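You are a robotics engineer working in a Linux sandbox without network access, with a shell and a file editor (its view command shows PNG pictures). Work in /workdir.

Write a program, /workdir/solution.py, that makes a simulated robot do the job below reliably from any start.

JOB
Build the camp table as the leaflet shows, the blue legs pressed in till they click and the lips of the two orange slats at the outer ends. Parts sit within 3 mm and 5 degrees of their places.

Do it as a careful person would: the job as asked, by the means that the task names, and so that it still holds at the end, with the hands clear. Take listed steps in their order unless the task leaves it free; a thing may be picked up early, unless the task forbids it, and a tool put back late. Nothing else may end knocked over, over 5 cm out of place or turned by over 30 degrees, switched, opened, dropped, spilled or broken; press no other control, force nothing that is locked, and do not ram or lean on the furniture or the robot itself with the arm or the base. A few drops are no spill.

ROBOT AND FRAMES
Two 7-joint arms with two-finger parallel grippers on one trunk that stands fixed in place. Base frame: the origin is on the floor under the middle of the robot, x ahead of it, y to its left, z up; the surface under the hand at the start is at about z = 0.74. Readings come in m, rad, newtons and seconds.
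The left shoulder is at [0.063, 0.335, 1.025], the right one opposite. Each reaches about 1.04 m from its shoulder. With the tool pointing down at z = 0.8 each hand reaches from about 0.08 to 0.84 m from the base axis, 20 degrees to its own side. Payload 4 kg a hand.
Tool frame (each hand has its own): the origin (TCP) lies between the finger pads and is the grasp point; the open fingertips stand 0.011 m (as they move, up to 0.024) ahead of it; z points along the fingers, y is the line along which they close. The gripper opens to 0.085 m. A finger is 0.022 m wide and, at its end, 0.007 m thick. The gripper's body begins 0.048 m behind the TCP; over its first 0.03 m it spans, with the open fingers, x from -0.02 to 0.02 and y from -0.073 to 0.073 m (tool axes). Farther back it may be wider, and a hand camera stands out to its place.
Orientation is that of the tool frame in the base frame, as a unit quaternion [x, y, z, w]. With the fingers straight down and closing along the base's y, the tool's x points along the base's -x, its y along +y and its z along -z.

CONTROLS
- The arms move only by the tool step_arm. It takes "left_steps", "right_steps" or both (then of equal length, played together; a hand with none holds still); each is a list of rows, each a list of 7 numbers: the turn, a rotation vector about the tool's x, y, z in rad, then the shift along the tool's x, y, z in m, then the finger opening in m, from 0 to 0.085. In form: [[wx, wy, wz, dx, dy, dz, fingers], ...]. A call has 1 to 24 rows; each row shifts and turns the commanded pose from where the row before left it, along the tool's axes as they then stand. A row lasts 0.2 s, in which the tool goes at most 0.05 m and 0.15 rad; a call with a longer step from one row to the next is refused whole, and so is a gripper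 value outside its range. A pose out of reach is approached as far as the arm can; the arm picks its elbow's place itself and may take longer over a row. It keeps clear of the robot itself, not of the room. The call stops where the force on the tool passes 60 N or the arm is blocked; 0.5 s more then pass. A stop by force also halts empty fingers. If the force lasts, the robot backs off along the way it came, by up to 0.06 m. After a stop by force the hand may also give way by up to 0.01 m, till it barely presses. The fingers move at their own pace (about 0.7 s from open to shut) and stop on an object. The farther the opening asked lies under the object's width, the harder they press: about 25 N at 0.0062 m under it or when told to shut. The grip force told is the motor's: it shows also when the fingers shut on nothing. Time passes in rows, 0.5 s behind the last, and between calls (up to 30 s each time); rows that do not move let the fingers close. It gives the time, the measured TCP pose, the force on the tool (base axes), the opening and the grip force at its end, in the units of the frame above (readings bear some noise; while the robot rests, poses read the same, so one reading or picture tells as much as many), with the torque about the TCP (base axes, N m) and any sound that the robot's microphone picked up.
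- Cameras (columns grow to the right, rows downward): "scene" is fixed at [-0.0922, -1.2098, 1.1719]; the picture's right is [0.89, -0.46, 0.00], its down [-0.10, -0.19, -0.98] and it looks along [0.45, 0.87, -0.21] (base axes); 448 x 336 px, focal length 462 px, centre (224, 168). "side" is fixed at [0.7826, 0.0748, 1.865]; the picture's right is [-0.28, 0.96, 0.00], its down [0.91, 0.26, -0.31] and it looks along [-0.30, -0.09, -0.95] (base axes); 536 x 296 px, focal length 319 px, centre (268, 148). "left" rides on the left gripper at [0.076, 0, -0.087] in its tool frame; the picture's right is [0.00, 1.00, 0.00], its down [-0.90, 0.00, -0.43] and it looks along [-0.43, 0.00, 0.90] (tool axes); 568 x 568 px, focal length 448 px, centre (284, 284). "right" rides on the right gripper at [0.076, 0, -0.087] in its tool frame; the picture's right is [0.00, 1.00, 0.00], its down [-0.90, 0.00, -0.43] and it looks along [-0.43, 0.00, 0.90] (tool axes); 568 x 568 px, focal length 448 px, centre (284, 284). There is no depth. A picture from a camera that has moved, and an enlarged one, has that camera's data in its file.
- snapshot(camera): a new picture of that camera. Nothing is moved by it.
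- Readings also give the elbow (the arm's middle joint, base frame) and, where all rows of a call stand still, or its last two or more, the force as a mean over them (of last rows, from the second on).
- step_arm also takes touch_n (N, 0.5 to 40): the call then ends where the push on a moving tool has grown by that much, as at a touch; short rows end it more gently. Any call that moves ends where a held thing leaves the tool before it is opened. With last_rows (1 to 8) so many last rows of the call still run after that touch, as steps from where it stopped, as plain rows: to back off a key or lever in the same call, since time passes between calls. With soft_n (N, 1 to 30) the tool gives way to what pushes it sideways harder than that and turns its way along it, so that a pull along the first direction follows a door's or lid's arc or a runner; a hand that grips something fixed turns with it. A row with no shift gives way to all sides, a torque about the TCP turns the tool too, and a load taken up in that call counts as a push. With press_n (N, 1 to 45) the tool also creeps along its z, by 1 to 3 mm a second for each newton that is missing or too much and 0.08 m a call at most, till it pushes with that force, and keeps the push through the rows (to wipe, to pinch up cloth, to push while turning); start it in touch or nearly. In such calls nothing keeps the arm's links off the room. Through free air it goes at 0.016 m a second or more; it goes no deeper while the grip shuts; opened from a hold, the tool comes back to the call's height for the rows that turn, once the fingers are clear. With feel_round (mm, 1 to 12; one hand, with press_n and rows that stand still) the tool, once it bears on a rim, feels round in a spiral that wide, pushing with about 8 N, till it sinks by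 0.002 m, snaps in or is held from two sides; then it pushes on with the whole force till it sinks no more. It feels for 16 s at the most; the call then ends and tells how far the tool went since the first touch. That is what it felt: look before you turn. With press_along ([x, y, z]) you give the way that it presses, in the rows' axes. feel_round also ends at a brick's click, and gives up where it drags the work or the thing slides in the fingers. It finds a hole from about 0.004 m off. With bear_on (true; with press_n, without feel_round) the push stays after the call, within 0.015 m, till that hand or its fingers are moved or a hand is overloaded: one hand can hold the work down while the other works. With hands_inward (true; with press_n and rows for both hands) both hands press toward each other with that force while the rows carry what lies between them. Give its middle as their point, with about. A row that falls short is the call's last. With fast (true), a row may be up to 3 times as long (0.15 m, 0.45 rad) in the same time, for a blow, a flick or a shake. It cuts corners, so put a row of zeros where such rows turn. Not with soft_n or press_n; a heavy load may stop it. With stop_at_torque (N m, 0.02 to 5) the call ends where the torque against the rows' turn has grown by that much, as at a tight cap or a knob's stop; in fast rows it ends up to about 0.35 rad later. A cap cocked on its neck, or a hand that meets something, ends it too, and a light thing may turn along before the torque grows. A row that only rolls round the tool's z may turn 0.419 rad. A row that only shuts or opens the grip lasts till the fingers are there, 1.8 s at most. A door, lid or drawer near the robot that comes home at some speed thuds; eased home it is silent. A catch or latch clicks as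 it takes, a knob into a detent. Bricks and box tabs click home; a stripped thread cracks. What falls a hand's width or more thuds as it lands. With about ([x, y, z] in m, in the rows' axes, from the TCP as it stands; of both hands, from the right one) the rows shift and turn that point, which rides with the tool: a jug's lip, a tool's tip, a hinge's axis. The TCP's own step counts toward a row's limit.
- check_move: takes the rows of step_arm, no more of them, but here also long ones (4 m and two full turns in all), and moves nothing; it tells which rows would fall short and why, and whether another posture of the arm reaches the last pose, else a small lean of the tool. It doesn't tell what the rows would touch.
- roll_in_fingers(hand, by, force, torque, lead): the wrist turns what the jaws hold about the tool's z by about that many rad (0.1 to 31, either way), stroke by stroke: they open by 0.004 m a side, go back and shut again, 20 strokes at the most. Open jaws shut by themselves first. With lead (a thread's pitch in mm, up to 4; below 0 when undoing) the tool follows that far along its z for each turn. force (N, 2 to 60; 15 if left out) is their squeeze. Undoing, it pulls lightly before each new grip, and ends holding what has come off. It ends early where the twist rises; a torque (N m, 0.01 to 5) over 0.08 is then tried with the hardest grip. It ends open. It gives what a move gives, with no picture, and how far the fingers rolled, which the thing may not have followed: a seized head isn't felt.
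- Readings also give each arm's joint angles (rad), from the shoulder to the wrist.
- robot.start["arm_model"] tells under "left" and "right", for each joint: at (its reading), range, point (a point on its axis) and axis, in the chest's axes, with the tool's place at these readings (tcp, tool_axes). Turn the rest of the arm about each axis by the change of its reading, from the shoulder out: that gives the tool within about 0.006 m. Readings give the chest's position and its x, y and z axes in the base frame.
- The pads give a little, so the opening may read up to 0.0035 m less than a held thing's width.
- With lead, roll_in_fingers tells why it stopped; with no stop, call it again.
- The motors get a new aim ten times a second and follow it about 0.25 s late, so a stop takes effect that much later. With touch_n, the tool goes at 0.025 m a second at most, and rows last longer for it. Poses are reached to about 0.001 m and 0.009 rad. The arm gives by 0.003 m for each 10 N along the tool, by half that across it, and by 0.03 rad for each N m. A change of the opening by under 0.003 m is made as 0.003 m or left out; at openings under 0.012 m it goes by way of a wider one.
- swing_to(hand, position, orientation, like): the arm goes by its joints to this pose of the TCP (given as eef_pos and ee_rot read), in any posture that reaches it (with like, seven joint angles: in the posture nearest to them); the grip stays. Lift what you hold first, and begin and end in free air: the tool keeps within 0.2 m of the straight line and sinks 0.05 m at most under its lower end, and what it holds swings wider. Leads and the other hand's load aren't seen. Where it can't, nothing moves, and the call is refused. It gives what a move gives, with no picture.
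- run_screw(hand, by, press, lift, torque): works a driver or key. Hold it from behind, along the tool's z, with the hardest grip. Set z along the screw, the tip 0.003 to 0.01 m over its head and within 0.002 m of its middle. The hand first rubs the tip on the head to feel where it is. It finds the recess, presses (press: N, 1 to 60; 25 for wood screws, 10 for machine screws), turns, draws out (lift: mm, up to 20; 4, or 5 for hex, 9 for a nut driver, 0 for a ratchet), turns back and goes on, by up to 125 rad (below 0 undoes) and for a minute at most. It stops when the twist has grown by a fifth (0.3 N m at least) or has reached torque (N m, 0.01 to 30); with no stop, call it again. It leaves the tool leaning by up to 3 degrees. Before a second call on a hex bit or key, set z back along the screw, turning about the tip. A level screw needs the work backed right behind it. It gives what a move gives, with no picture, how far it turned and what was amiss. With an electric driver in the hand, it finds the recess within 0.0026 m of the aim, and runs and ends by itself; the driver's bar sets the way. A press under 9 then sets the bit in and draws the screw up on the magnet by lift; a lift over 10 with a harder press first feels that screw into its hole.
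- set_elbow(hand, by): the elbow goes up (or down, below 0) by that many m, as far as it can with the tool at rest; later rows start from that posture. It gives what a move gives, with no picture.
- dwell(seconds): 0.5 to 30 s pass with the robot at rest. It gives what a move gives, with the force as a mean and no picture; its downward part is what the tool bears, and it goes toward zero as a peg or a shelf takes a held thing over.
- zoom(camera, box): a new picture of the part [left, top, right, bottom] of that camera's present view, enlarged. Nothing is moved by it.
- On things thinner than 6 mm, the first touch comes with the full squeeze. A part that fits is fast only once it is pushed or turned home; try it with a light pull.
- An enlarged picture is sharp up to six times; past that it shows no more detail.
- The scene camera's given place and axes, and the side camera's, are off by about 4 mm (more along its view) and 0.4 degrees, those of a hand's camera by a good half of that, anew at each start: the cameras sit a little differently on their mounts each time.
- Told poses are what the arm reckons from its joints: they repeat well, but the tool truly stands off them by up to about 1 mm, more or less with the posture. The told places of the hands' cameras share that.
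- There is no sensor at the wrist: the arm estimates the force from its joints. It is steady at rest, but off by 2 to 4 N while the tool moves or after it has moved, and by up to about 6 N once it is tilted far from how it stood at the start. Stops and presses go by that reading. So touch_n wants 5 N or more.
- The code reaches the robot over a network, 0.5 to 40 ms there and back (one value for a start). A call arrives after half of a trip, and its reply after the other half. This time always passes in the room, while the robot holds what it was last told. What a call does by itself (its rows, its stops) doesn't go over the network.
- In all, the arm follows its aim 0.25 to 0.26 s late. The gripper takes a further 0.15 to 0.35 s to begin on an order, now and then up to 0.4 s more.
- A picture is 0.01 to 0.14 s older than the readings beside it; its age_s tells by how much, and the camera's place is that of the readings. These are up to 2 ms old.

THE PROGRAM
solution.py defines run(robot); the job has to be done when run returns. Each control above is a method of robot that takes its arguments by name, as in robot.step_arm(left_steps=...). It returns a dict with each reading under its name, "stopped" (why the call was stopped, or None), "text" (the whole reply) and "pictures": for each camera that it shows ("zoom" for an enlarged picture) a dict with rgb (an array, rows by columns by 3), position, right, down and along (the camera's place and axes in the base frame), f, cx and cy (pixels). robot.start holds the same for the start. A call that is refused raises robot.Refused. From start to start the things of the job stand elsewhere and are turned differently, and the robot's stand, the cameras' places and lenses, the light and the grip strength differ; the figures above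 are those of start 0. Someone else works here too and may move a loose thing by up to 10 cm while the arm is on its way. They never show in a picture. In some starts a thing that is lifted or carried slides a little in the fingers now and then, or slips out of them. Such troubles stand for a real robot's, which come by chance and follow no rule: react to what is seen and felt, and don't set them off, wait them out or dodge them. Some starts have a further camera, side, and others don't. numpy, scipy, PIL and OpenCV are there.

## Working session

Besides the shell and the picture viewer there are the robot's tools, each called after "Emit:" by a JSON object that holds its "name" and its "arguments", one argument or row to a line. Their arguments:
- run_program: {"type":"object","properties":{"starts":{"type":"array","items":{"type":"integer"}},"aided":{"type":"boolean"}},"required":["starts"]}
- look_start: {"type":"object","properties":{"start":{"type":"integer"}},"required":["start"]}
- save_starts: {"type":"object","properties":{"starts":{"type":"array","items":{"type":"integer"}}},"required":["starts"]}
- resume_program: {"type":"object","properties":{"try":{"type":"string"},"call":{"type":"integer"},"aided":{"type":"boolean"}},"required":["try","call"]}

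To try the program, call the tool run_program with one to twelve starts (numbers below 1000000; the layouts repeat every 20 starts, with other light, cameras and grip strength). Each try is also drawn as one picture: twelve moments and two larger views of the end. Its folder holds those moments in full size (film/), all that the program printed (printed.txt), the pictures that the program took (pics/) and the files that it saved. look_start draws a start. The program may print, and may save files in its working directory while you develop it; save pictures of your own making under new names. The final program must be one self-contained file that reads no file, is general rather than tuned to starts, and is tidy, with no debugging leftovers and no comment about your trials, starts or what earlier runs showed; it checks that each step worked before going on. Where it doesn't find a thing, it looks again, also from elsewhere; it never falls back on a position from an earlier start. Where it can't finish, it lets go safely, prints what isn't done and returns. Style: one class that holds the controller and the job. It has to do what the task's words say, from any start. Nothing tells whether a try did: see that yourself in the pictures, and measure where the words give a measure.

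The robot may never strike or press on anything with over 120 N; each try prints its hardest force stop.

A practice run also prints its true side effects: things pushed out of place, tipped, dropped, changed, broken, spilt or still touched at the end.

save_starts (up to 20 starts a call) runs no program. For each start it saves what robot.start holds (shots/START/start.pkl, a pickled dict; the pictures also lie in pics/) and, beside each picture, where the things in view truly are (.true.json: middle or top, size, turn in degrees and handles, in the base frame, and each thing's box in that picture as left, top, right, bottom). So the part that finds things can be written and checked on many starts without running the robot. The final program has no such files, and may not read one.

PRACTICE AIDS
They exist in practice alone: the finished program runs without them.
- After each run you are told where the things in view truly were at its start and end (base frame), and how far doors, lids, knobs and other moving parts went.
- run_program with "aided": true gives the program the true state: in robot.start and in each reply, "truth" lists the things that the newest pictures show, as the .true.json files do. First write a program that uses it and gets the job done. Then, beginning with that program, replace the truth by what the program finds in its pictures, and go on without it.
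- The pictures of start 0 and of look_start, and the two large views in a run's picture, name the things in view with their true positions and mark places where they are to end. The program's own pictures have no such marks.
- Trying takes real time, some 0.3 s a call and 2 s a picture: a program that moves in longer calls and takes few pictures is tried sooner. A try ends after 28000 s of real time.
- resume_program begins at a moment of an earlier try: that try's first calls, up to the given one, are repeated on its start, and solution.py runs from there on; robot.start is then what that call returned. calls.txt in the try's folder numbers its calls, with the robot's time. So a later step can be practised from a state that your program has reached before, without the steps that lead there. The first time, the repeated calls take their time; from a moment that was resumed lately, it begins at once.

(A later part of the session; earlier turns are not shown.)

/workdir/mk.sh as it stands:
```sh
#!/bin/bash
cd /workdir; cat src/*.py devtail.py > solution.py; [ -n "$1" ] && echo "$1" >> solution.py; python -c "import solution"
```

```bash
cd /workdir && sed -n 1,500p src/d_builder.py
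```

```text
class TableBuilder:
    """The controller of both arms, and the job."""

    KIT = {"bamboo": 5, "orange": 2, "leg": 4, "rail": 2, "spine": 1, "skid": 2}
    AREA = (0.15, 1.05, -0.72, 0.72)
    LOOKOUTS = [(0.38, -0.24), (0.64, -0.24), (0.64, -0.48), (0.50, -0.40), (0.38, -0.48),
                (0.38, 0.24), (0.38, 0.0), (0.64, 0.0), (0.64, 0.24), (0.51, 0.46)]
    FURTHER_LOOKOUTS = [(0.50, -0.12), (0.74, -0.36), (0.44, -0.32), (0.50, -0.60),
                        (0.50, 0.12), (0.74, 0.12), (0.72, 0.40), (0.36, 0.48)]
    MOST_TRIES = 14

    def __init__(self, robot):
        self.robot = robot
        self.reading = robot.start
        chest = np.array(robot.start["chest position"])
        self.shoulder = {"left": chest + (0.063, 0.335, 0), "right": chest + (0.063, -0.335, 0)}
        self.aim = {hand: self.tool(hand) for hand in HANDS}
        self.opening = dict.fromkeys(HANDS, 0.085)
        self.held = dict.fromkeys(HANDS)
        self.told_mount, self.mount = {}, {}
        self.table = self.mat = self.site = None
        self.parts, self.fixtures = [], []
        self.explored = False
        self.slots = {key: None for key in (
            [("spine", 0), ("skid", 1), ("skid", -1)]
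            + [("leg", (side, end)) for side in (1, -1) for end in (1, -1)]
            + [("rail", -1), ("rail", 1)]
            + [("bamboo", peg) for peg in (0, 1, 2, -1, -2)] + [("orange", 3), ("orange", -3)])}

    # ------------------------------------------------------------ moving

    def tool(self, hand):
        pose = shift(*self.reading[hand + "_eef_pos"])
        pose[:3, :3] = Rotation.from_quat(self.reading[hand + "_ee_rot"]).as_matrix()
        return pose

    def force(self, hand):
        return np.array(self.reading[hand + "_contact_force"])

    def play(self, paths, **guard):
        """Leads the hands along equally long lists of poses; tells if nothing stopped them."""
        for start in range(0, max(map(len, paths.values())), 24):
            rows, aims = {}, dict(self.aim)
            for hand, path in paths.items():
                rows[hand + "_steps"] = []
                for pose in path[start:start + 24]:
                    step = inverse(aims[hand]) @ pose
                    row = [*Rotation.from_matrix(step[:3, :3]).as_rotvec(), *step[:3, 3], self.opening[hand]]
                    rows[hand + "_steps"].append([float(value) for value in row])
                    aims[hand] = pose
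            self.reading = self.robot.step_arm(**rows, **guard)
            stopped = self.reading["stopped"]
            self.aim = {h: self.tool(h) if stopped and h in paths else aims[h] for h in HANDS}
            self.check_holds()
            if stopped:
                return False
        return True

    def check_holds(self):
        """Keeps the held parts' poses up to date, and notices when one has slipped out."""
        for hand, part in self.held.items():
            if part:
                part.pose = self.tool(hand) @ part.grip
            if part and self.reading[hand + "_opening"] < part.width - 0.005:
                self.held[hand] = None
                self.forget(part)
                raise Setback(f"the {part.kind} left the {hand} hand")

    def move(self, hand, goal, step=0.045, **guard):
        return self.play({hand: between(self.shoulder[hand], self.aim[hand], goal, step)}, **guard)

    def glide(self, hand, goal, step=0.045):
        """A straight move through free air, which has to arrive."""
        for _ in range(3):
            if not self.move(hand, goal, step):
                break
            tool = self.tool(hand)
            if distance(tool, goal) < 0.003 and angle_between(tool, goal) < 0.025:
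                return
            if np.linalg.norm(self.force(hand)) > 12:
                break
            self.aim[hand] = tool
        raise Setback(f"the {hand} hand did not get through")

    def set_fingers(self, hand, opening):
        self.opening[hand] = float(np.clip(opening, 0, 0.085))
        self.play({hand: [self.aim[hand]]})

    def relax(self, hand, direction):
        """Takes back the part of the command that only presses along the direction."""
        lag = (self.tool(hand) - self.aim[hand])[:3, 3] @ direction
        self.move(hand, moved(self.aim[hand], lag * direction), 0.01)

    def bear_down(self, hand, newtons, until_click=False):
        """Presses straight down in small steps; tells if a click was heard."""
        clicked = self.heard_click()
        for _ in range(16):
            missing = newtons - self.force(hand)[2]
            if missing < 1.5 or (clicked and until_click):
                break
            moving = self.move(hand, moved(self.aim[hand], -np.clip(missing / 2, 2, 4) * MM * UP))
            clicked |= self.heard_click()
            if not moving:
                break
        return clicked

    def heard_click(self):
        return any(word in str(self.reading.get("heard")) for word in ("snap", "click"))

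    # ------------------------------------------------------------ room to move

    def obstacles(self, hand, without=()):
        """Everything the hand has to keep clear of."""
        other = HANDS[hand == "left"]
        things = [p for p in self.parts if not any(p is w for w in (*without, self.held[hand]))]
        things += [body(hand_shape(self.width_mm(other)), self.aim[other])]
        return things + self.fixtures

    def width_mm(self, hand):
        return int(round(self.reading[hand + "_opening"] / MM))

    @staticmethod
    def clearance(points, things, beyond=0.04):
        """How far the points stay from the things, told up to a limit."""
        least = beyond
        for thing in things:
            local = apply(inverse(thing.pose), points)
            low, high = thing.shape.corners.min(axis=0), thing.shape.corners.max(axis=0)
            near = ((local > low - least) & (local < high + least)).all(axis=1)
            if near.any():
                least = min(least, gap(points[near], solids_of(thing)))
            if least <= 0:
                break
        return least

    def hand_points(self, hand):
        """The hand and its load, in the tool's frame."""
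        part = self.held[hand]
        width = self.width_mm(hand) if part else max(self.width_mm(hand), round(self.opening[hand] / MM))
        points = hand_shape(width).skin
        return np.vstack([points, apply(part.grip, part.shape.skin)]) if part else points

    def travel(self, hand, goal):
        """Takes the hand to a pose in free air, over whatever stands in between."""
        shoulder, start = self.shoulder[hand], self.aim[hand]
        points, things = self.hand_points(hand), self.obstacles(hand)
        ends = min(self.clearance(apply(pose, points), things) for pose in (start, goal))
        routes = []
        for height in np.arange(min(start[2, 3], goal[2, 3]), 1.13, 0.03):
            for back in (0, 0.08):
                vias = [within_reach(shoulder, moved(p, (-back, 0, max(0, height - p[2, 3]))))
                        for p in (start, goal)]
                stops = [start, *vias, goal]
                legs = [between(shoulder, a, b, 0.04) for a, b in zip(stops, stops[1:])
                        if distance(a, b) + angle_between(a, b) > 1e-5] or [[goal]]
                across = between(shoulder, *vias, 0.02, 0.1)
                upright = between(shoulder, start, vias[0], 0.02) + between(shoulder, vias[1], goal, 0.02)
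                margin = min(self.clearance(apply(p, points), things) - need
                             for poses, need in ((across, 0.018), (upright, min(ends, 0.008) - 0.001))
                             for p in poses)
                routes.append((min(margin, 0), [p for leg in legs for p in leg + leg[-1:]]))
                if margin >= 0:
                    break
            if routes[-1][0] >= 0:
                break
        if not self.play({hand: max(routes, key=first)[1][:-1] or [goal]}):
            raise Setback(f"the {hand} hand was stopped on its way")
        if distance(self.tool(hand), goal) > 0.003 or angle_between(self.tool(hand), goal) > 0.025:
            self.aim[hand] = self.tool(hand)
            self.glide(hand, goal)

    def rest_pose(self, hand):
        side = 1 if hand == "left" else -1
        return pointing_down((0.36, side * 0.52, 1.02), side * 0.3)

    def park(self, hand):
        if distance(self.aim[hand], self.rest_pose(hand)) > 0.02:
            self.travel(hand, self.rest_pose(hand))

    def make_way_for(self, hand):
        self.park(HANDS[hand == "left"])

    def unwind(self, hand):
        """Swings the arm into the elbow-up posture that all other moves start from."""
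        goal = pointing_down((0.42, self.shoulder[hand][1], 1.10), 0)
        self.reading = self.robot.swing_to(
            hand=hand, position=goal[:3, 3].tolist(), like=[0, 0.2, 0, 1.6, 0, 1.3, 0],
            orientation=Rotation.from_matrix(goal[:3, :3]).as_quat().tolist())
        self.aim[hand] = goal if distance(self.tool(hand), goal) < 0.003 else self.tool(hand)

    # ------------------------------------------------------------ looking

    def snapshot(self, hand):
        return self.robot.snapshot(camera=hand)["pictures"][hand]

    def view_from(self, hand, picture):
        tool = camera_pose(picture) @ inverse(self.told_mount[hand])
        view = make_view(picture, tool @ self.mount[hand], [body(fingers_shape(self.width_mm(hand)), tool)])
        view.tool = tool
        return view

    def look(self, hand):
        """A view from the hand; it also tells anew how the hand holds its part."""
        view = self.view_from(hand, self.snapshot(hand))
        part = self.held[hand]
        if part:
            part.pose = view.tool @ part.grip
            contact = view.tool @ shift(z=0 if part.kind == "leg" else 0.016)
            if not any(self.locate([part], [view], spread, contact)
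                       for spread in ((2, 0.4, 1.5, 0.5, 2, 0.5), (8, 0.6, 5, 1, 10, 1))):
                raise Setback(f"the {part.kind} is not seen in the {hand} hand")
            part.grip = inverse(view.tool) @ part.pose
            view.cover.append(body(part.shape, part.pose))
        return view

    def calibrate(self, hand, pictures, tools):
        """Finds how the camera truly sits on the hand, from the finger pads in its pictures."""
        mounts = [inverse(tool) @ camera_pose(picture) for tool, picture in zip(tools, pictures)]
        told = shift(*np.mean([m[:3, 3] for m in mounts], axis=0))
        told[:3, :3] = Rotation.from_matrix([m[:3, :3] for m in mounts]).mean().as_matrix()
        result = fit([body(pads_shape(self.reading[hand + "_opening"] / MM), np.eye(4))],
                     [make_view(picture, told, []) for picture in pictures],
                     (1.6, 1.6, 2.6, 0.25, 0.25, 0.25), told)
        self.told_mount[hand] = told
        self.mount[hand] = inverse(result.motion) @ told if result.share > 0.35 else told

    def survey(self, lookouts):
        """Views straight down from high over the table."""
        views = []
        for hand in HANDS[::-1]:
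            pictures, tools = [], []
            for x, y in (spot for spot in lookouts if (spot[1] < 0) == (hand == "right")):
                if abs(y) < 0.2:
                    self.make_way_for(hand)
                self.opening[hand] = 0.0 if self.held[hand] else 0.085
                self.travel(hand, within_reach(self.shoulder[hand], pointing_down((x, y, 1.10), 0, 25 * DEG)))
                pictures.append(self.snapshot(hand))
                tools.append(self.tool(hand))
            if pictures and hand not in self.mount:
                self.calibrate(hand, pictures, tools)
            for picture in pictures:
                views.append(self.view_from(hand, picture))
                if self.held[hand]:
                    views[-1].cover.append(body(self.held[hand].shape, views[-1].tool @ self.held[hand].grip))
        return views

    def measure(self, things, views, spread, frame=None):
        """Fits the things as one rigid group and judges how well they suit the views."""
        others = [p for p in self.parts + self.fixtures
                  if not any(p is t for t in (*things, *self.held.values()))]
        result = fit(things, views, spread, level(things[0].pose) if frame is None else frame, others)
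        result.poses = [result.motion @ thing.pose for thing in things]
        result.good = result.count >= 25 and result.share > 0.3
        result.evidence = result.count * (result.share - 0.25)
        return result

    def locate(self, things, views, spread, frame=None):
        """Corrects the things' poses from the views; tells if they were seen."""
        result = self.measure(things, views, spread, frame)
        if result.good:
            for thing, pose in zip(things, result.poses):
                thing.pose = pose
        return result.good

    # ------------------------------------------------------------ finding things

    def forget(self, part):
        self.parts = [p for p in self.parts if p is not part]
        self.slots = {key: None if p is part else p for key, p in self.slots.items()}

    def built(self):
        return [part for part in self.slots.values() if part]

    def loose(self, *kinds):
        taken = self.built() + list(self.held.values())
        return [p for p in self.parts if p.kind in kinds and not any(p is t for t in taken)]

    def missing(self, kind):
        return self.KIT[kind] - sum(part.kind == kind for part in self.parts)

    def find_mat(self, views):
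        top = self.table + MAT_THICKNESS
        chart = make_chart(views, self.AREA, top)
        mask = cv2.morphologyEx((chart.layers["mat"] > 0.5).astype(np.uint8), cv2.MORPH_OPEN, np.ones((3, 3)))
        labels, count = ndimage.label(cv2.morphologyEx(mask, cv2.MORPH_CLOSE, np.ones((7, 7))))
        if not count:
            raise Setback("the mat is not seen")
        rows, columns = np.nonzero(labels == 1 + np.argmax(np.bincount(labels.ravel())[1:]))
        centre, size, angle = cv2.minAreaRect(np.c_[columns, rows].astype(np.float32))
        if size[0] > size[1]:
            size, angle = size[::-1], angle + 90
        pose = shift(*(chart.origin + CELL * np.array(centre)), top) @ turn("z", wrap(angle * DEG, np.pi))
        half = (np.array(size) + 1) * CELL / 2 / MM
        self.mat = body(make_shape([block(*half, (-MAT_THICKNESS / MM, 0))], spacing=1), pose)
        result = fit([self.mat], views, (2, 2, 0, 0, 0, 0.3), pose)
        self.mat.pose = result.motion @ pose

    def find_leaflet(self, views):
        chart = make_chart(views, self.AREA, self.table + 0.01)
        options = []
        for x, y, yaw in match(chart, "leaflet", 5, np.arange(-60, 61, 3) * DEG):
            pose = shift(x, y, self.table) @ turn("z", yaw)
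            result = fit([body(LEAFLET, pose)], views, (12, 15, 0, 0, 0, 2), pose)
            if result.share > 0.35 and result.count > 50:
                options.append((result.count * (result.share - 0.25), result.motion @ pose))
        return body(LEAFLET, max(options, key=first)[1]) if options else None

    def relief(self, things):
        """A height map of the table, the mat and the things."""
        size = [int((high - low) / CELL) for low, high in (self.AREA[2:], self.AREA[:2])]
        heights = np.full(size, self.table, np.float32)
        solids = [apply(thing.pose, corners) for thing in [self.mat, *things] for corners in thing.shape.solids]
        for corners in sorted(solids, key=lambda c: c[:, 2].max()):
            cells = np.round((corners[:, :2] - self.AREA[::2]) / CELL).astype(np.int32)
            cv2.fillConvexPoly(heights, cv2.convexHull(cells), float(corners[:, 2].max()))
        return heights

    def read_map(self, chart, points):
        cells = np.round((points[..., :2] - self.AREA[::2]) / CELL).astype(int)
        return chart[np.clip(cells[..., 1], 0, len(chart) - 1), np.clip(cells[..., 0], 0, chart.shape[1] - 1)]

    def resting(self, kind, frame, way, relief):
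        """The pose in which a part, lying that way in the level frame, comes to rest."""
        shape, options = SHAPES[kind], []
        rolls = (0, -8, 8, -14, 14) if kind == "orange" else (0,)
        for pitch, roll in itertools.product(np.arange(-15, 16), rolls):
            pose = frame @ turn("y", pitch * DEG) @ turn("x", roll * DEG)
            points = apply(pose @ way, shape.skin)
            rise = (self.read_map(relief, points) - points[:, 2]).max()
            options.append((rise + 1e-5 * (abs(pitch) + abs(roll)), moved(pose @ way, rise * UP)))
        return min(options, key=first)[1]

    def candidates(self, kind, views, raised):
        """For each place where a part of that kind may be: the poses it may have there."""
        top, count = self.mat.pose[2, 3], self.missing(kind) + 3
        corners = apply(self.mat.pose, self.mat.shape.corners)
        low, high = corners.min(axis=0), corners.max(axis=0)
        area = (low[0] - 0.03, high[0] + 0.22, low[1] - 0.12, high[1] + 0.12)
        blockers = self.parts + [f for f in self.fixtures if f.shape is LEAFLET]
        places = []
        if kind == "leg" and not raised:
            places += [[shift(x, y, top + CUP_HEIGHT)]
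                       for x, y in match_standing(views, area, top + CUP_HEIGHT, blockers, count + 4)]
        if kind in SLATS:
            count += self.missing("bamboo") + self.missing("orange") - self.missing(kind)
        relief = self.relief([t for t in self.fixtures + self.parts * (raised > 0) if t.shape is not LEAFLET])
        if kind in SLATS and not any(f.shape is RACK for f in self.fixtures):
            relief += RACK_HEIGHT
        chart = make_chart(views, area, top + (0.01 if kind == "leg" else 0.019) + raised, blockers)
        for x, y, yaw in match(chart, kind, count):
            frame = shift(x, y, top) @ turn("z", yaw)
            places.append([self.resting(kind, frame, way, relief) for way in ways_to_lie(kind)])
        return places

    def search(self, kind, views, raised=0.0):
        """Adds the parts of that kind that the views show and the model lacks."""
        found = []
        for poses in self.candidates(kind, views, raised):
            options = []
            for pose in poses:
                part = SimpleNamespace(kind=kind, shape=SHAPES[kind], pose=pose)
                if paint_share([part], views) > 0.25:
                    frame, spread = self.doubt(part, 5, raised > 0)
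                    result = self.measure([part], views, spread, frame)
                    paint = paint_share([body(part.shape, result.poses[0])], views, self.parts)
                    result.evidence *= paint * (1 if pose[2, 2] > 0.7 else 0.6 if kind == "orange" else 0.9)
                    if result.count > 200 and result.share > 0.36 and paint > 0.45:
                        options.append(result)
            found += sorted(options, key=lambda r: -r.evidence)[:1]
        for result in sorted(found, key=lambda r: -r.evidence):
            part = SimpleNamespace(kind=kind, shape=SHAPES[kind], pose=result.poses[0])
            points = apply(part.pose, part.shape.skin)
            if self.missing(kind) and all(share_within(points, other) < 0.3 for other in self.parts):
                self.parts.append(part)

    def doubt(self, part, mm, perched=False):
        """A frame, and how far a loose part may be off along its axes."""
        if part.kind == "leg" and part.pose[2, 2] > 0.8:
            return part.pose, (mm, mm, 1.5, 0.6, 0.6, 0)
        axis = part.pose[:3, 2 if part.kind == "leg" else 0]
        middle = apply(part.pose, np.array([0, 0, 0.04 * (part.kind == "leg")]))
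        flat = np.abs(part.pose[2, :3]).max() > np.cos(2 * DEG) and not perched
        roll, pitch = (0.5, 0.5) if flat else (5, 2)
        return spanning(middle - axis, middle + axis), (
            mm, mm, mm * (1.6 if perched else 0.4), roll * (part.kind != "leg"), pitch, 0.4 * mm)

    def find_parts(self, views, heights=(0.0,)):
        for raised, kind in itertools.product(heights, ("orange", "bamboo", "leg", "rail", "spine", "skid")):
            if self.missing(kind):
                self.search(kind, views, raised)

    def explore(self):
        """The first look round: the mat, the leaflet, the parts and what they are stored in."""
        self.table, self.mat, self.parts, self.fixtures = 0.74, None, [], []
        views = self.survey(self.LOOKOUTS)
        self.find_mat(views)
        leaflet = self.find_leaflet(views)
        if not leaflet:
            views += self.survey(self.FURTHER_LOOKOUTS)
            leaflet = self.find_leaflet(views)
        self.fixtures = [leaflet] * bool(leaflet)
        self.find_parts(views)
        if any(map(self.missing, self.KIT)):
            self.find_parts(views + self.survey(self.FURTHER_LOOKOUTS))
        slats = self.loose(*SLATS)
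        if not slats:
            raise Setback("no slat is seen")
        top = np.median([slat.pose[2, 3] for slat in slats]) - 0.006 - RACK_HEIGHT
        self.table, self.mat.pose[2, 3] = top - MAT_THICKNESS, top
        for part in slats + [leg for leg in self.loose("leg") if leg.pose[2, 2] > 0.8]:
            stored = shift(*part.pose[:2, 3], top) @ turn("z", heading(self.mat.pose))
            self.fixtures.append(body(CUP if part.kind == "leg" else RACK, stored))
        self.choose_site()
        self.explored = True

    def review(self):
        """Looks the whole scene over again: what is built, and where the other parts lie."""
        for part in self.loose(*self.KIT):
            self.forget(part)
        views = self.survey(self.LOOKOUTS)
        if self.built():
            self.locate(self.built(), views, (5, 5, 0.5, 0, 0, 2))
        for key, part in reversed(self.slots.items()):
            if part and not self.carries(key):
                result = self.measure([part], views, (2, 2, 1.5, 0.5, 0.5, 1))
                found = SimpleNamespace(kind=part.kind, pose=result.poses[0])
                if result.count > 150 and not (result.good and self.sits(found, key, 2)):
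                    self.forget(part)
        self.find_parts(views)
        if any(map(self.missing, self.KIT)):
            self.find_parts(views, (0.015, 0.10))
        if any(map(self.missing, self.KIT)):
            self.find_parts(views + self.survey(self.FURTHER_LOOKOUTS), (0.0, 0.015, 0.10, 0.06))
        self.take_stock()

    def carries(self, key):
        return any(part and key in parents(other) for other, part in self.slots.items())

    def take_stock(self):
        """Counts loose parts as built where they sit in their places."""
        for key in self.open_slots():
            if all(self.slots[parent] for parent in parents(key)):
                for part in self.loose(key[0]):
                    if self.sits(part, key, 2):
                        self.seat(part, key)

    # ------------------------------------------------------------ places

    def goal(self, key):
        """Where the part of that slot belongs, going by the parts that carry it."""
        kind, index = key
        carriers = [self.slots[parent].pose for parent in parents(key)]
        if kind == "spine":
            return self.site
        if kind == "skid":
            return carriers[0] @ shift(index * SKID_AT) @ turn("z", -np.pi / 2)
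        if kind == "leg":
            return carriers[0] @ shift(index[1] * SOCKET_AT, 0, LEG_FOOT)
        if kind == "rail":
            return spanning(*(apply(leg, RAIL_OVER_FOOT * UP) for leg in carriers))
        pegs = [apply(rail, np.array([index * PEG_PITCH, 0, SLAT_OVER_RAIL])) for rail in carriers]
        return spanning(*pegs[::-1] if index < 0 else pegs)

    def sits(self, part, key, lenience=1.0):
        offset, angle = misfit(part.kind, part.pose, self.goal(key))
        slack = (1.5, 8, 2) if part.kind == "skid" else (1.5, 1.5, 2)
        return (np.abs(offset) < lenience * MM * np.array(slack)).all() and angle < (
            5 if part.kind == "skid" else 2 * lenience) * DEG

    def seat(self, part, key):
        """Enters a part as built, its pose named the same way round as its goal."""
        goal = self.goal(key)
        yaw = heading(goal) if part.kind == "leg" else heading(goal) + wrap(heading(part.pose) - heading(goal), np.pi)
        part.pose = shift(*part.pose[:2, 3], goal[2, 3]) @ turn("z", yaw)
        self.slots[key] = part

    def room(self, things):
        """A map of the distance to the things and to the mat's edge."""
        free = np.abs(self.relief(things) - self.mat.pose[2, 3]) < MM
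        return cv2.distanceTransform(free.astype(np.uint8), cv2.DIST_L2, 5) * CELL

    def room_at(self, room, points, yaw):
        """Places all over the mat, and the room that the points would have at each."""
        rows, columns = np.nonzero(self.room([]) > 0.01)
        places = np.c_[columns, rows] * CELL + self.AREA[::2]
        return places, self.read_map(room, places[:, None] + points[:, :2] @ turn("z", yaw)[:2, :2].T).min(axis=1)

    def choose_site(self):
        """The spine's place: clear of racks and mat edges, then of loose parts, then handy."""
        yaw = heading(self.mat.pose) + np.pi / 2
        fixed = self.fixtures + self.loose(*SLATS, "leg")
        places, hard = self.room_at(self.room(fixed), SITE.skin, yaw)
        lying = self.relief(self.loose("rail", "skid")) - self.relief([]) < MM
        _, soft = self.room_at(cv2.distanceTransform(lying.astype(np.uint8), cv2.DIST_L2, 5) * CELL, SITE.skin, yaw)
        score = 10 * np.minimum(hard, 0.016) + np.minimum(soft, 0.04) - 0.15 * np.abs(places[:, 0] - 0.45)
        best = places[score > score.max() - 1e-4].mean(axis=0)
        self.site = shift(*best, self.mat.pose[2, 3] + 0.012) @ turn("z", yaw)

    def spare_places(self, part, way):
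```

```bash
cd /workdir && sed -n 500,1000p src/d_builder.py
```

```text
    def spare_places(self, part, way):
        """Roomy poses on the mat, off the site, for a part that lies that way."""
        others = [p for p in self.parts if p is not part]
        room = self.room(others + self.fixtures + [body(SITE, self.site)])
        points = apply(way, part.shape.skin)
        plan = np.unique(np.round(points[:, :2] / 0.008), axis=0) * 0.008
        options = []
        for yaw in heading(self.mat.pose) + np.arange(0, 360, 30) * DEG:
            places, margin = self.room_at(room, plan, yaw)
            score = np.minimum(margin, 0.035) - 0.02 * np.linalg.norm(places - self.site[:2, 3], axis=1)
            for side in (-1, 1):
                best = np.argmax(score + 0.01 * side * np.sign(places[:, 1] - self.site[1, 3]))
                if margin[best] > 0.004:
                    pose = shift(*places[best], self.mat.pose[2, 3] - points[:, 2].min()) @ turn("z", yaw) @ way
                    options.append((-score[best], len(options), pose))
        return [pose for *_, pose in sorted(options)]

    # ------------------------------------------------------------ planning grasps

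    def crowding(self, part, tool, opening):
        """A cost for the lack of room round the hand at a pose and just behind it."""
        points = hand_shape(round(opening / MM)).skin
        points = apply(tool, np.vstack([points, points - (0, 0, 0.02)]))
        floor = min(points[:, 2].min() - self.table, self.clearance(points, [self.mat]))
        room = self.clearance(points, [t for t in self.parts + self.fixtures if t is not part], 0.008)
        return np.inf if min(floor, room) < 0.0004 else 4 * float(ramp(room, 0.007, 0.0))

    def suits(self, part, way):
        """A cost for taking the part with that grasp, apart from the arm's strain."""
        itself = [body(part.shape, np.eye(4))]
        for tool, opening, need in ((way.tool, way.width + 0.003, 0.0003), (way.approach, way.opening, 0.0015)):
            if self.clearance(apply(tool, hand_shape(round(opening / MM)).skin), itself) < need:
                return np.inf
        return self.crowding(part, part.pose @ way.approach, way.opening)

    def strain_at(self, hand, tool):
        """The strain at a pose from which the hand has to rise."""
        if tool[2, 2] > -0.5:
            return np.inf
        shoulder = self.shoulder[hand]
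        return max(strain(shoulder, tool), strain(shoulder, moved(tool, 0.03 * UP)))

    def plan(self, part, goals, cramped=False):
        """The best hand and grasp to bring a loose part to one of the goals; None if there is none."""
        picks = [(way.cost + self.strain_at(hand, part.pose @ way.approach), hand, way)
                 for hand in HANDS for way in grasps_of(part, cramped)]
        ends = [goal @ same for goal in goals for same in alike(part.kind)]
        best = SimpleNamespace(cost=np.inf)
        for cost, hand, way in sorted(picks, key=first):
            if cost >= best.cost:
                break
            cost += self.suits(part, way)
            places = [(self.strain_at(hand, end @ way.tool), end) for end in ends if cost < best.cost]
            for more, end in sorted(places, key=first):
                if cost + more < best.cost:
                    more += self.crowding(part, end @ way.tool, way.width + 0.006)
                if cost + more < best.cost:
                    best = SimpleNamespace(cost=cost + more, hand=hand, way=way, part=part)
        return best if best.cost < np.inf else None

    def best_turn(self, hand, goal):
        """Of the alike turns at the goal, the handiest for the held part; None if there is none."""
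        part, options = self.held[hand], []
        for same in alike(part.kind):
            tool = goal @ same @ inverse(part.grip)
            cost = self.strain_at(hand, tool)
            if cost < np.inf:
                cost += min(9, self.crowding(part, tool, part.width + 0.006))
            options.append((cost, same))
        cost, same = min(options, key=first)
        return same if cost < np.inf else None

    # ------------------------------------------------------------ handling

    def take(self, hand, part, way):
        """Looks at the part from two heights, then closes the fingers on it."""
        standing = part.kind == "leg" and part.pose[2, 2] > 0.8
        self.opening[hand] = way.opening
        views = []
        for back, mm in ((0.14, 4), (0.075, 1.2)) if standing else ((0.11, 4), (0.04, 1.2)):
            pose = within_reach(self.shoulder[hand], part.pose @ way.approach @ shift(z=-back))
            (self.glide if views else self.travel)(hand, pose)
            views.append(self.look(hand))
            frame, spread = self.doubt(part, mm, part.pose[2, 3] > self.mat.pose[2, 3] + 0.025)
            if not self.locate([part], views[-1:], spread, frame):
                raise Setback(f"the {part.kind} is no longer where it was")
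        self.locate([part], views, spread, frame)
        if not any(self.held.values()) and self.lies_otherwise(part, views):
            self.glide(hand, pose @ shift(z=-0.03))
            return False
        tool = part.pose @ way.approach
        self.glide(hand, tool @ shift(z=0.008 - back), 0.02)
        self.move(hand, tool, 0.01, touch_n=10)
        if distance(self.tool(hand), tool) > 0.003:
            raise Setback(f"the {hand} hand met something on its way to the {part.kind}")
        self.set_fingers(hand, 0)
        if abs(self.reading[hand + "_opening"] - way.width) > 0.003:
            self.set_fingers(hand, way.opening)
            raise Setback(f"the {hand} hand missed the {part.kind}")
        part.grip, part.width = inverse(way.tool), way.width
        self.held[hand] = part
        return True

    def lies_otherwise(self, part, views):
        """Tells if the part is turned another way than thought, and corrects its pose then."""
        pose = part.pose
        frame, spread = self.doubt(part, 2, True)
        rivals = {"orange": [HALF_TURN], "skid": QUARTER_ROLLS, "rail": QUARTER_ROLLS}.get(part.kind, [])
        results = []
        for rival in [np.eye(4), *rivals] if rivals else ():
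            part.pose = pose @ rival
            results.append(self.measure([part], views, spread, frame))
        better = [r for r in results if r.good and r.evidence > 1.1 * results[0].evidence]
        part.pose = max(better, key=lambda r: r.evidence).poses[0] if better else pose
        return bool(better)

    def pick_up(self, plan):
        self.make_way_for(plan.hand)
        if self.take(plan.hand, plan.part, plan.way):
            self.glide(plan.hand, moved(self.aim[plan.hand], 0.03 * UP), 0.015)

    def let_go(self, hand, spare=0.010):
        """Opens the fingers a little and draws them off the part."""
        part, self.held[hand] = self.held[hand], None
        self.set_fingers(hand, part.width + spare)
        back = 0.075 if part.kind == "leg" else 0.04
        self.glide(hand, within_reach(self.shoulder[hand], self.aim[hand] @ shift(z=-back)), 0.025)

    def set_down(self, hand, pose):
        """Lays the held part on the mat."""
        part = self.held[hand]
        self.travel(hand, moved(pose, 0.03 * UP) @ inverse(part.grip))
        self.succeeds(lambda: self.look(hand))
        tool = pose @ inverse(part.grip)
        self.glide(hand, moved(tool, 0.02 * UP))
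        self.move(hand, tool, 0.01, touch_n=10)
        self.let_go(hand)
        if distance(part.pose, pose) > 0.005:
            raise Setback(f"the {part.kind} met something on its way down")

    def lay_aside(self, hand, then=None):
        """Lays the held part where there is room, if possible so that it can go on to a goal."""
        part = self.held[hand]
        ways = ways_to_lie(part.kind) + [np.eye(4)] * (part.kind == "leg")
        if part.kind != "leg":
            ways = [turn("x", quarters * np.pi / 2) for quarters in range(4)]
        way = min(ways, key=lambda w: (w @ inverse(part.grip))[2, 2])
        handy = [pose for pose in self.spare_places(part, way)
                 if self.strain_at(hand, pose @ inverse(part.grip)) < np.inf]
        if not handy:
            raise Setback(f"there is no room to lay the {part.kind} down")
        for part.pose in handy if then is not None else ():
            if self.plan(part, [then]):
                return self.set_down(hand, part.pose)
        self.set_down(hand, handy[0])

    def shift_aside(self, part):
        """Picks a loose part up with the best grasp that also reaches a spare place."""
        way = turn("x", quarter_turns(part.pose) * np.pi / 2)
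        if part.kind == "leg" and part.pose[2, 2] < 0.8:
            way = ways_to_lie("leg")[0]
        places = self.spare_places(part, way)
        plan = self.plan(part, places) or self.plan(part, places, cramped=True)
        if not plan:
            raise Setback(f"the {part.kind} can't be taken where it lies")
        self.pick_up(plan)
        return plan.hand

    def plan_handover(self, part):
        """Grasps and a meeting pose by which the other hand gets the part a quarter turn further."""
        quarters = quarter_turns(part.pose)
        taker_ways = [w for w in grasps_from(part.kind, 0 if quarters % 2 else 1)
                      if w.cost < 2 and w.opening > w.width + 0.015]
        meetings = [shift(0.46, 0, 0.97) @ flip @ turn("x", (45 + 90 * k) * DEG)
                    for flip in (np.eye(4), HALF_TURN) for k in range(4)]
        options = []
        for (giver, taker), meeting in itertools.product((HANDS, HANDS[::-1]), meetings):
            def strain_there(hand, way):
                tool = meeting @ way.tool
                from_own_side = tool[1, 2] * self.shoulder[hand][1] < 0
                return way.cost + self.strain_at(hand, tool) if from_own_side else np.inf
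            second = [(strain_there(taker, way), way) for way in taker_ways]
            for way in grasps_of(part):
                cost = strain_there(giver, way) + self.strain_at(giver, part.pose @ way.approach)
                options += [(cost + more, giver, way, taker, other, meeting)
                            for more, other in second if cost + more < np.inf]
        best, pick = None, {}
        for cost, giver, way, taker, other, meeting in sorted(options, key=first):
            if best and cost >= best.cost:
                break
            if id(way) not in pick:
                pick[id(way)] = self.suits(part, way)
            cost += pick[id(way)]
            if cost < (best.cost if best else np.inf):
                points = apply(other.tool, hand_shape(round(other.opening / MM)).skin)
                giving = body(hand_shape(round(way.opening / MM)), way.tool)
                if (self.clearance(points, [giving]) > 0.018
                        and self.clearance(points, [body(part.shape, np.eye(4))]) > 0.004):
                    best = SimpleNamespace(cost=cost, part=part, hand=giver, way=way,
                                           taker=taker, taker_way=other, meeting=meeting)
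        return best

    def hand_over(self, plan):
        giver, part = plan.hand, plan.part
        self.pick_up(plan)
        if not self.held[giver]:
            return
        self.travel(giver, plan.meeting @ inverse(part.grip))
        self.look(giver)
        self.glide(giver, plan.meeting @ inverse(part.grip))
        self.look(giver)
        if self.take(plan.taker, part, plan.taker_way):
            self.let_go(giver, 0.02)
            self.glide(giver, self.aim[giver] @ shift(z=-0.08))
            self.park(giver)

    def fetch(self, kind, goal):
        """Gets a part of that kind into a hand that can bring it to the goal."""
        for _ in range(6):
            for hand in HANDS:
                if self.held[hand]:
                    right_kind = self.held[hand].kind == kind
                    same = self.best_turn(hand, goal) if right_kind else None
                    if same is not None:
                        return hand, same
                    self.lay_aside(hand, goal if right_kind else None)
            parts = self.loose(kind)
            if not parts:
                raise Setback(f"no loose {kind} is found")
            if kind in SLATS:
                parts = [min(parts, key=lambda p: distance(p.pose, self.site))]
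            for cramped in (False, True):
                plans = list(filter(None, (self.plan(part, [goal], cramped) for part in parts)))
                if plans:
                    break
            if plans:
                self.pick_up(min(plans, key=lambda plan: plan.cost))
                continue
            part = min(parts, key=lambda p: distance(p.pose, goal))
            wrong_side_up = kind != "leg" and all((part.pose @ same)[2, 2] < 0.7 for same in alike(kind))
            handover = self.plan_handover(part) if wrong_side_up else None
            if handover:
                self.hand_over(handover)
            else:
                hand = self.shift_aside(part)
                if self.held[hand]:
                    self.lay_aside(hand, goal)
        raise Setback(f"the {kind} could not be got into a hand")

    # ------------------------------------------------------------ the job

    def track(self, views, carriers):
        """Measures anew all that is built, and then the parts of those slots, which have some play."""
        if not self.locate(self.built(), views, (3, 3, len(self.built()) > 2, 0, 0, 1.2)):
            raise Setback("the frame is no longer where it was")
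        for parent in carriers:
            if parent[0] in ("skid", "leg"):
                side = parent[1] if parent[0] == "skid" else parent[1][0]
                keys = [("skid", side), ("leg", (side, 1)), ("leg", (side, -1))]
                group, spread = [self.slots[k] for k in keys if self.slots[k]], (1, 2, 0, 0, 0, 1.2)
            else:
                group, spread = [self.slots[parent]], (0.6, 0.6, 0, 0, 0, 0.3)
            self.locate(group, views, spread)

    def line_up(self, hand, key, same, offset):
        """Brings the held part to its goal plus the offset, measuring both as it goes."""
        part, shoulder = self.held[hand], self.shoulder[hand]

        def tool_at(lift=0.0):
            return moved(self.goal(key), offset + lift * UP) @ same @ inverse(part.grip)

        stations = [tool_at(0.075)]
        if key[0] == "rail":
            inward = np.sign((self.slots["spine", 0].pose - tool_at())[:3, 3] @ tool_at()[:3, 1])
            pins = [apply(self.slots[leg].pose, 0.09 * UP) for leg in parents(key)]
            stations = [moved(tool_at(), pin - apply(tool_at(), np.array([0.035, -0.05 * inward, 0.11])))
                        for pin in pins]
        views = []
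        for station in stations:
            self.travel(hand, within_reach(shoulder, station))
            views.append(self.look(hand))
        self.track(views, parents(key))
        self.travel(hand, tool_at(0.02 if key[0] == "skid" else 0.004))
        self.glide(hand, tool_at(), 0.01)
        for _ in range(4):
            view = self.look(hand)
            self.track(views + [view], parents(key))
            goal = tool_at() @ part.grip
            error = (goal - part.pose)[:3, 3]
            if angle_between(goal, part.pose) > 0.8 * DEG:
                self.move(hand, tool_at(), 0.005)
            elif (np.abs(error) > (0.4 * MM, 0.4 * MM, MM) if part.kind == "leg" else np.abs(error) > 0.8 * MM).any():
                lead = np.clip((self.aim[hand] - view.tool)[:3, 3], -MM, MM)
                self.move(hand, moved(self.aim[hand], error + lead - (self.aim[hand] - view.tool)[:3, 3]), 0.005)
            else:
                break

    def feed(self, hand, direction, entry, rest):
        """Slides the lined-up part in; if it catches early on, it is wiggled."""
        def lag():
            return (self.aim[hand] - self.tool(hand))[:3, 3] @ direction

        self.move(hand, moved(self.aim[hand], entry * direction), 0.003)
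        side = unit(np.cross(direction, (1, 0, 0.01)))
        for radius in (0.0012, 0.0024):
            if lag() > 0.0025:
                circle = [radius * (np.cos(a) * side + np.sin(a) * np.cross(direction, side))
                          for a in np.arange(9) * np.pi / 4]
                self.play({hand: [moved(self.aim[hand], offset) for offset in circle + [np.zeros(3)]]})
        if lag() > 0.0025:
            return False
        self.move(hand, moved(self.aim[hand], rest * direction), 0.004)
        return lag() < 0.005

    def insert(self, hand, key, same):
        """Lines the held part up and slides it in, trying anew where it catches."""
        kind, part = key[0], self.held[hand]
        direction = -key[1] * self.slots["spine", 0].pose[:3, 0] if kind == "skid" else -UP
        gap, entry, rest = {"skid": (0.028, 0.013, 0.016), "leg": (0.026, 0.012, 0.014),
                            "rail": (0.023, 0.013, 0.010)}.get(kind, (0.018, 0.0102, 0.0))
        for _ in range(3):
            self.line_up(hand, key, same, -gap * direction + MM * UP * (kind == "skid"))
            start = self.aim[hand]
            if self.feed(hand, direction, entry, rest):
                if kind in ("skid", "leg"):
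                    return
                self.look(hand)
                offset, angle = misfit(kind, part.pose, moved(self.goal(key), (gap - entry - rest) * UP))
                if angle < 1.6 * DEG and offset[2] < 0.002:
                    return
            self.glide(hand, start, 0.006)
        raise Setback(f"the {kind} does not go in")

    def press_on(self, hand, point, newtons, until_click=False):
        """Presses on a point with the shut fingertips; tells if it clicked."""
        self.opening[hand] = 0.0
        tool = self.upright_at(hand, point + fingertip(0) * UP, heading(self.aim[hand]))
        self.travel(hand, moved(tool, 0.015 * UP))
        self.set_fingers(hand, 0.0)
        self.move(hand, tool, 0.005, touch_n=8)
        clicked = self.bear_down(hand, newtons, until_click)
        self.relax(hand, UP)
        self.glide(hand, moved(self.aim[hand], 0.03 * UP))
        return clicked

    def upright_at(self, hand, place, yaw):
        """The handiest tool pose at a place, as upright and as near to that yaw as can be."""
        options = [(strain(self.shoulder[hand], tool) + abs(more) / 90 + abs(lean) / 10, tool)
                   for more in range(-180, 180, 30) for lean in (0, -12, 12, 24)
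                   for tool in [pointing_down(place, yaw + more * DEG, lean * DEG)]]
        return min(options, key=first)[1]

    def confirm(self, hand, part, key):
        """Looks whether the part that was just let go sits in its place."""
        self.opening[hand] = 0.06
        views = []
        for back in (0.03, 0.08):
            self.travel(hand, within_reach(self.shoulder[hand], self.aim[hand] @ shift(z=-back)))
            views.append(self.look(hand))
        if key[0] != "spine":
            self.track(views, parents(key) * (key[0] != "rail"))
        spread = (1.5, 1.5, 1.5, 1, 1, 0) if part.kind == "leg" else (2, 2, 2.5, 1.5, 2, 1.2)
        if not (self.locate([part], views, spread) and self.sits(part, key, 4 if key[0] == "spine" else 1)):
            raise Setback(f"the {part.kind} does not sit in its place")
        self.seat(part, key)

    def skids_out(self):
        """How far the worst socket stands off its place on the spine."""
        return max(np.linalg.norm(apply(self.slots["skid", side].pose, socket) - apply(self.goal(("skid", side)), socket))
                   for side in (-1, 1) for socket in np.outer((-1, 1), (SOCKET_AT, 0, 0)))

    def square_up(self):
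        """Pushes both skids against the spine's shoulders, one shut hand on each hub."""
        spine = self.slots["spine", 0].pose
        yaw = heading(spine) - np.pi / 2

        def behind_hub(hand, away, lift=0.0):
            place = apply(spine, np.array([away if hand == "left" else -away, 0, fingertip(0) - 0.007 + lift]))
            return pointing_down(place, yaw)

        for hand in HANDS:
            self.opening[hand] = 0.0
            self.travel(hand, behind_hub(hand, 0.143, 0.03))
            self.set_fingers(hand, 0.0)
            self.move(hand, behind_hub(hand, 0.143), 0.01, touch_n=10)
            if distance(self.tool(hand), behind_hub(hand, 0.143)) > 0.004:
                raise Setback("there is no room behind a skid")
        for stroke in (np.linspace(0.141, 0.1235, 8), np.linspace(0.127, 0.139, 3)):
            self.play({hand: [behind_hub(hand, away) for away in stroke] for hand in HANDS})
        for hand in HANDS:
            self.glide(hand, behind_hub(hand, 0.139, 0.13))
        for side in (-1, 1):
            for key in [("skid", side), ("leg", (side, 1)), ("leg", (side, -1))]:
                if self.slots[key]:
                    self.slots[key].pose = self.goal(key)
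        self.make_way_for("left")
        self.opening["left"] = 0.085
        views = []
        for away in (0.06, -0.06):
            self.travel("left", pointing_down(apply(spine, np.array([away, 0.02, 0.19])), yaw))
            views.append(self.look("left"))
        self.track(views, [("skid", -1), ("skid", 1)])

    def clear_site(self):
        """Moves loose rails and skids out of the frame's way."""
        for part in self.loose("rail", "skid"):
            if self.clearance(apply(part.pose, part.shape.skin), [body(SITE, self.site)]) < 0.006:
                hand = self.shift_aside(part)
                self.lay_aside(hand)

    def fill(self, key):
        """One step of the leaflet: fetches a part, fits it, and checks it."""
        kind = key[0]
        if not any(self.held.values()):
            if kind == "spine":
                self.choose_site()
            if kind in ("spine", "skid"):
                self.clear_site()
            elif kind in ("leg", "rail") and not (self.slots["rail", -1] or self.slots["rail", 1]):
                if self.skids_out() > (0.003 if kind == "leg" else 0.001):
                    self.square_up()
        slat = kind in SLATS
        hand, same = self.fetch(kind, moved(self.goal(key), 0.008 * slat * UP))
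        part = self.held[hand]
        self.make_way_for(hand)
        if kind == "spine":
            self.set_down(hand, self.site @ same)
            return self.confirm(hand, part, key)
        self.insert(hand, key, same)
        clicked = False
        if kind in ("leg", "rail"):
            clicked = self.bear_down(hand, 30 if kind == "leg" else 10, kind == "leg")
        if not slat:
            self.relax(hand, self.goal(key)[:3, 1 if kind == "skid" else 2])
        part.pose = self.goal(key) @ same
        self.let_go(hand)
        if slat:
            self.press_on(hand, apply(self.goal(key), 0.006 * UP), 10)
        elif kind == "leg" and not clicked:
            self.press_on(hand, apply(self.goal(key), 0.097 * UP), 38, True)
        self.confirm(hand, part, key)

    def withdraw(self):
        """Raises both hands off whatever they touch."""
        for hand in HANDS:
            self.aim[hand] = self.tool(hand)
            if self.aim[hand][2, 3] < self.table + 0.2:
                self.move(hand, within_reach(self.shoulder[hand], moved(self.aim[hand], 0.05 * UP)), 0.015)

    def empty_hands(self):
        for hand in HANDS:
            if self.held[hand]:
                self.lay_aside(hand)

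    def open_slots(self):
        return [key for key, part in self.slots.items() if not part]

    def work(self):
        """Builds on from whatever state the scene is in, and checks the result."""
        if self.explored:
            self.withdraw()
            self.review()
            self.empty_hands()
        else:
            for hand in HANDS[::-1]:
                self.unwind(hand)
            self.explore()
        while self.open_slots():
            self.fill(self.open_slots()[0])
        self.review()
        if self.open_slots():
            raise Setback("the finished table is not as it should be")

    def succeeds(self, action):
        try:
            action()
            return True
        except (Setback, self.robot.Refused) as trouble:
            print("setback:", trouble)
            return False

    def build(self):
        done = any(self.succeeds(self.work) for _ in range(self.MOST_TRIES))
        if not done:
            self.succeeds(self.withdraw)
            self.succeeds(self.empty_hands)
        for hand in HANDS:
            self.succeeds(lambda: self.park(hand))
        left = sorted({kind for kind, _ in self.open_slots()})
        print("the table is built" if done else f"not done: {', '.join(left) or 'the last check'}")


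def run(robot):
    TableBuilder(robot).build()
```

```bash
cd /workdir && ./mk.sh 'TableBuilder.MOST_TRIES = 5' && tail -3 solution.py
```

```text
        log('END t=%.0f' % (time.time() - DEV.t0))
        if name == 'log.txt': pickle.dump(DEV.rec, open('rec.pkl', 'wb'))
TableBuilder.MOST_TRIES = 5
```

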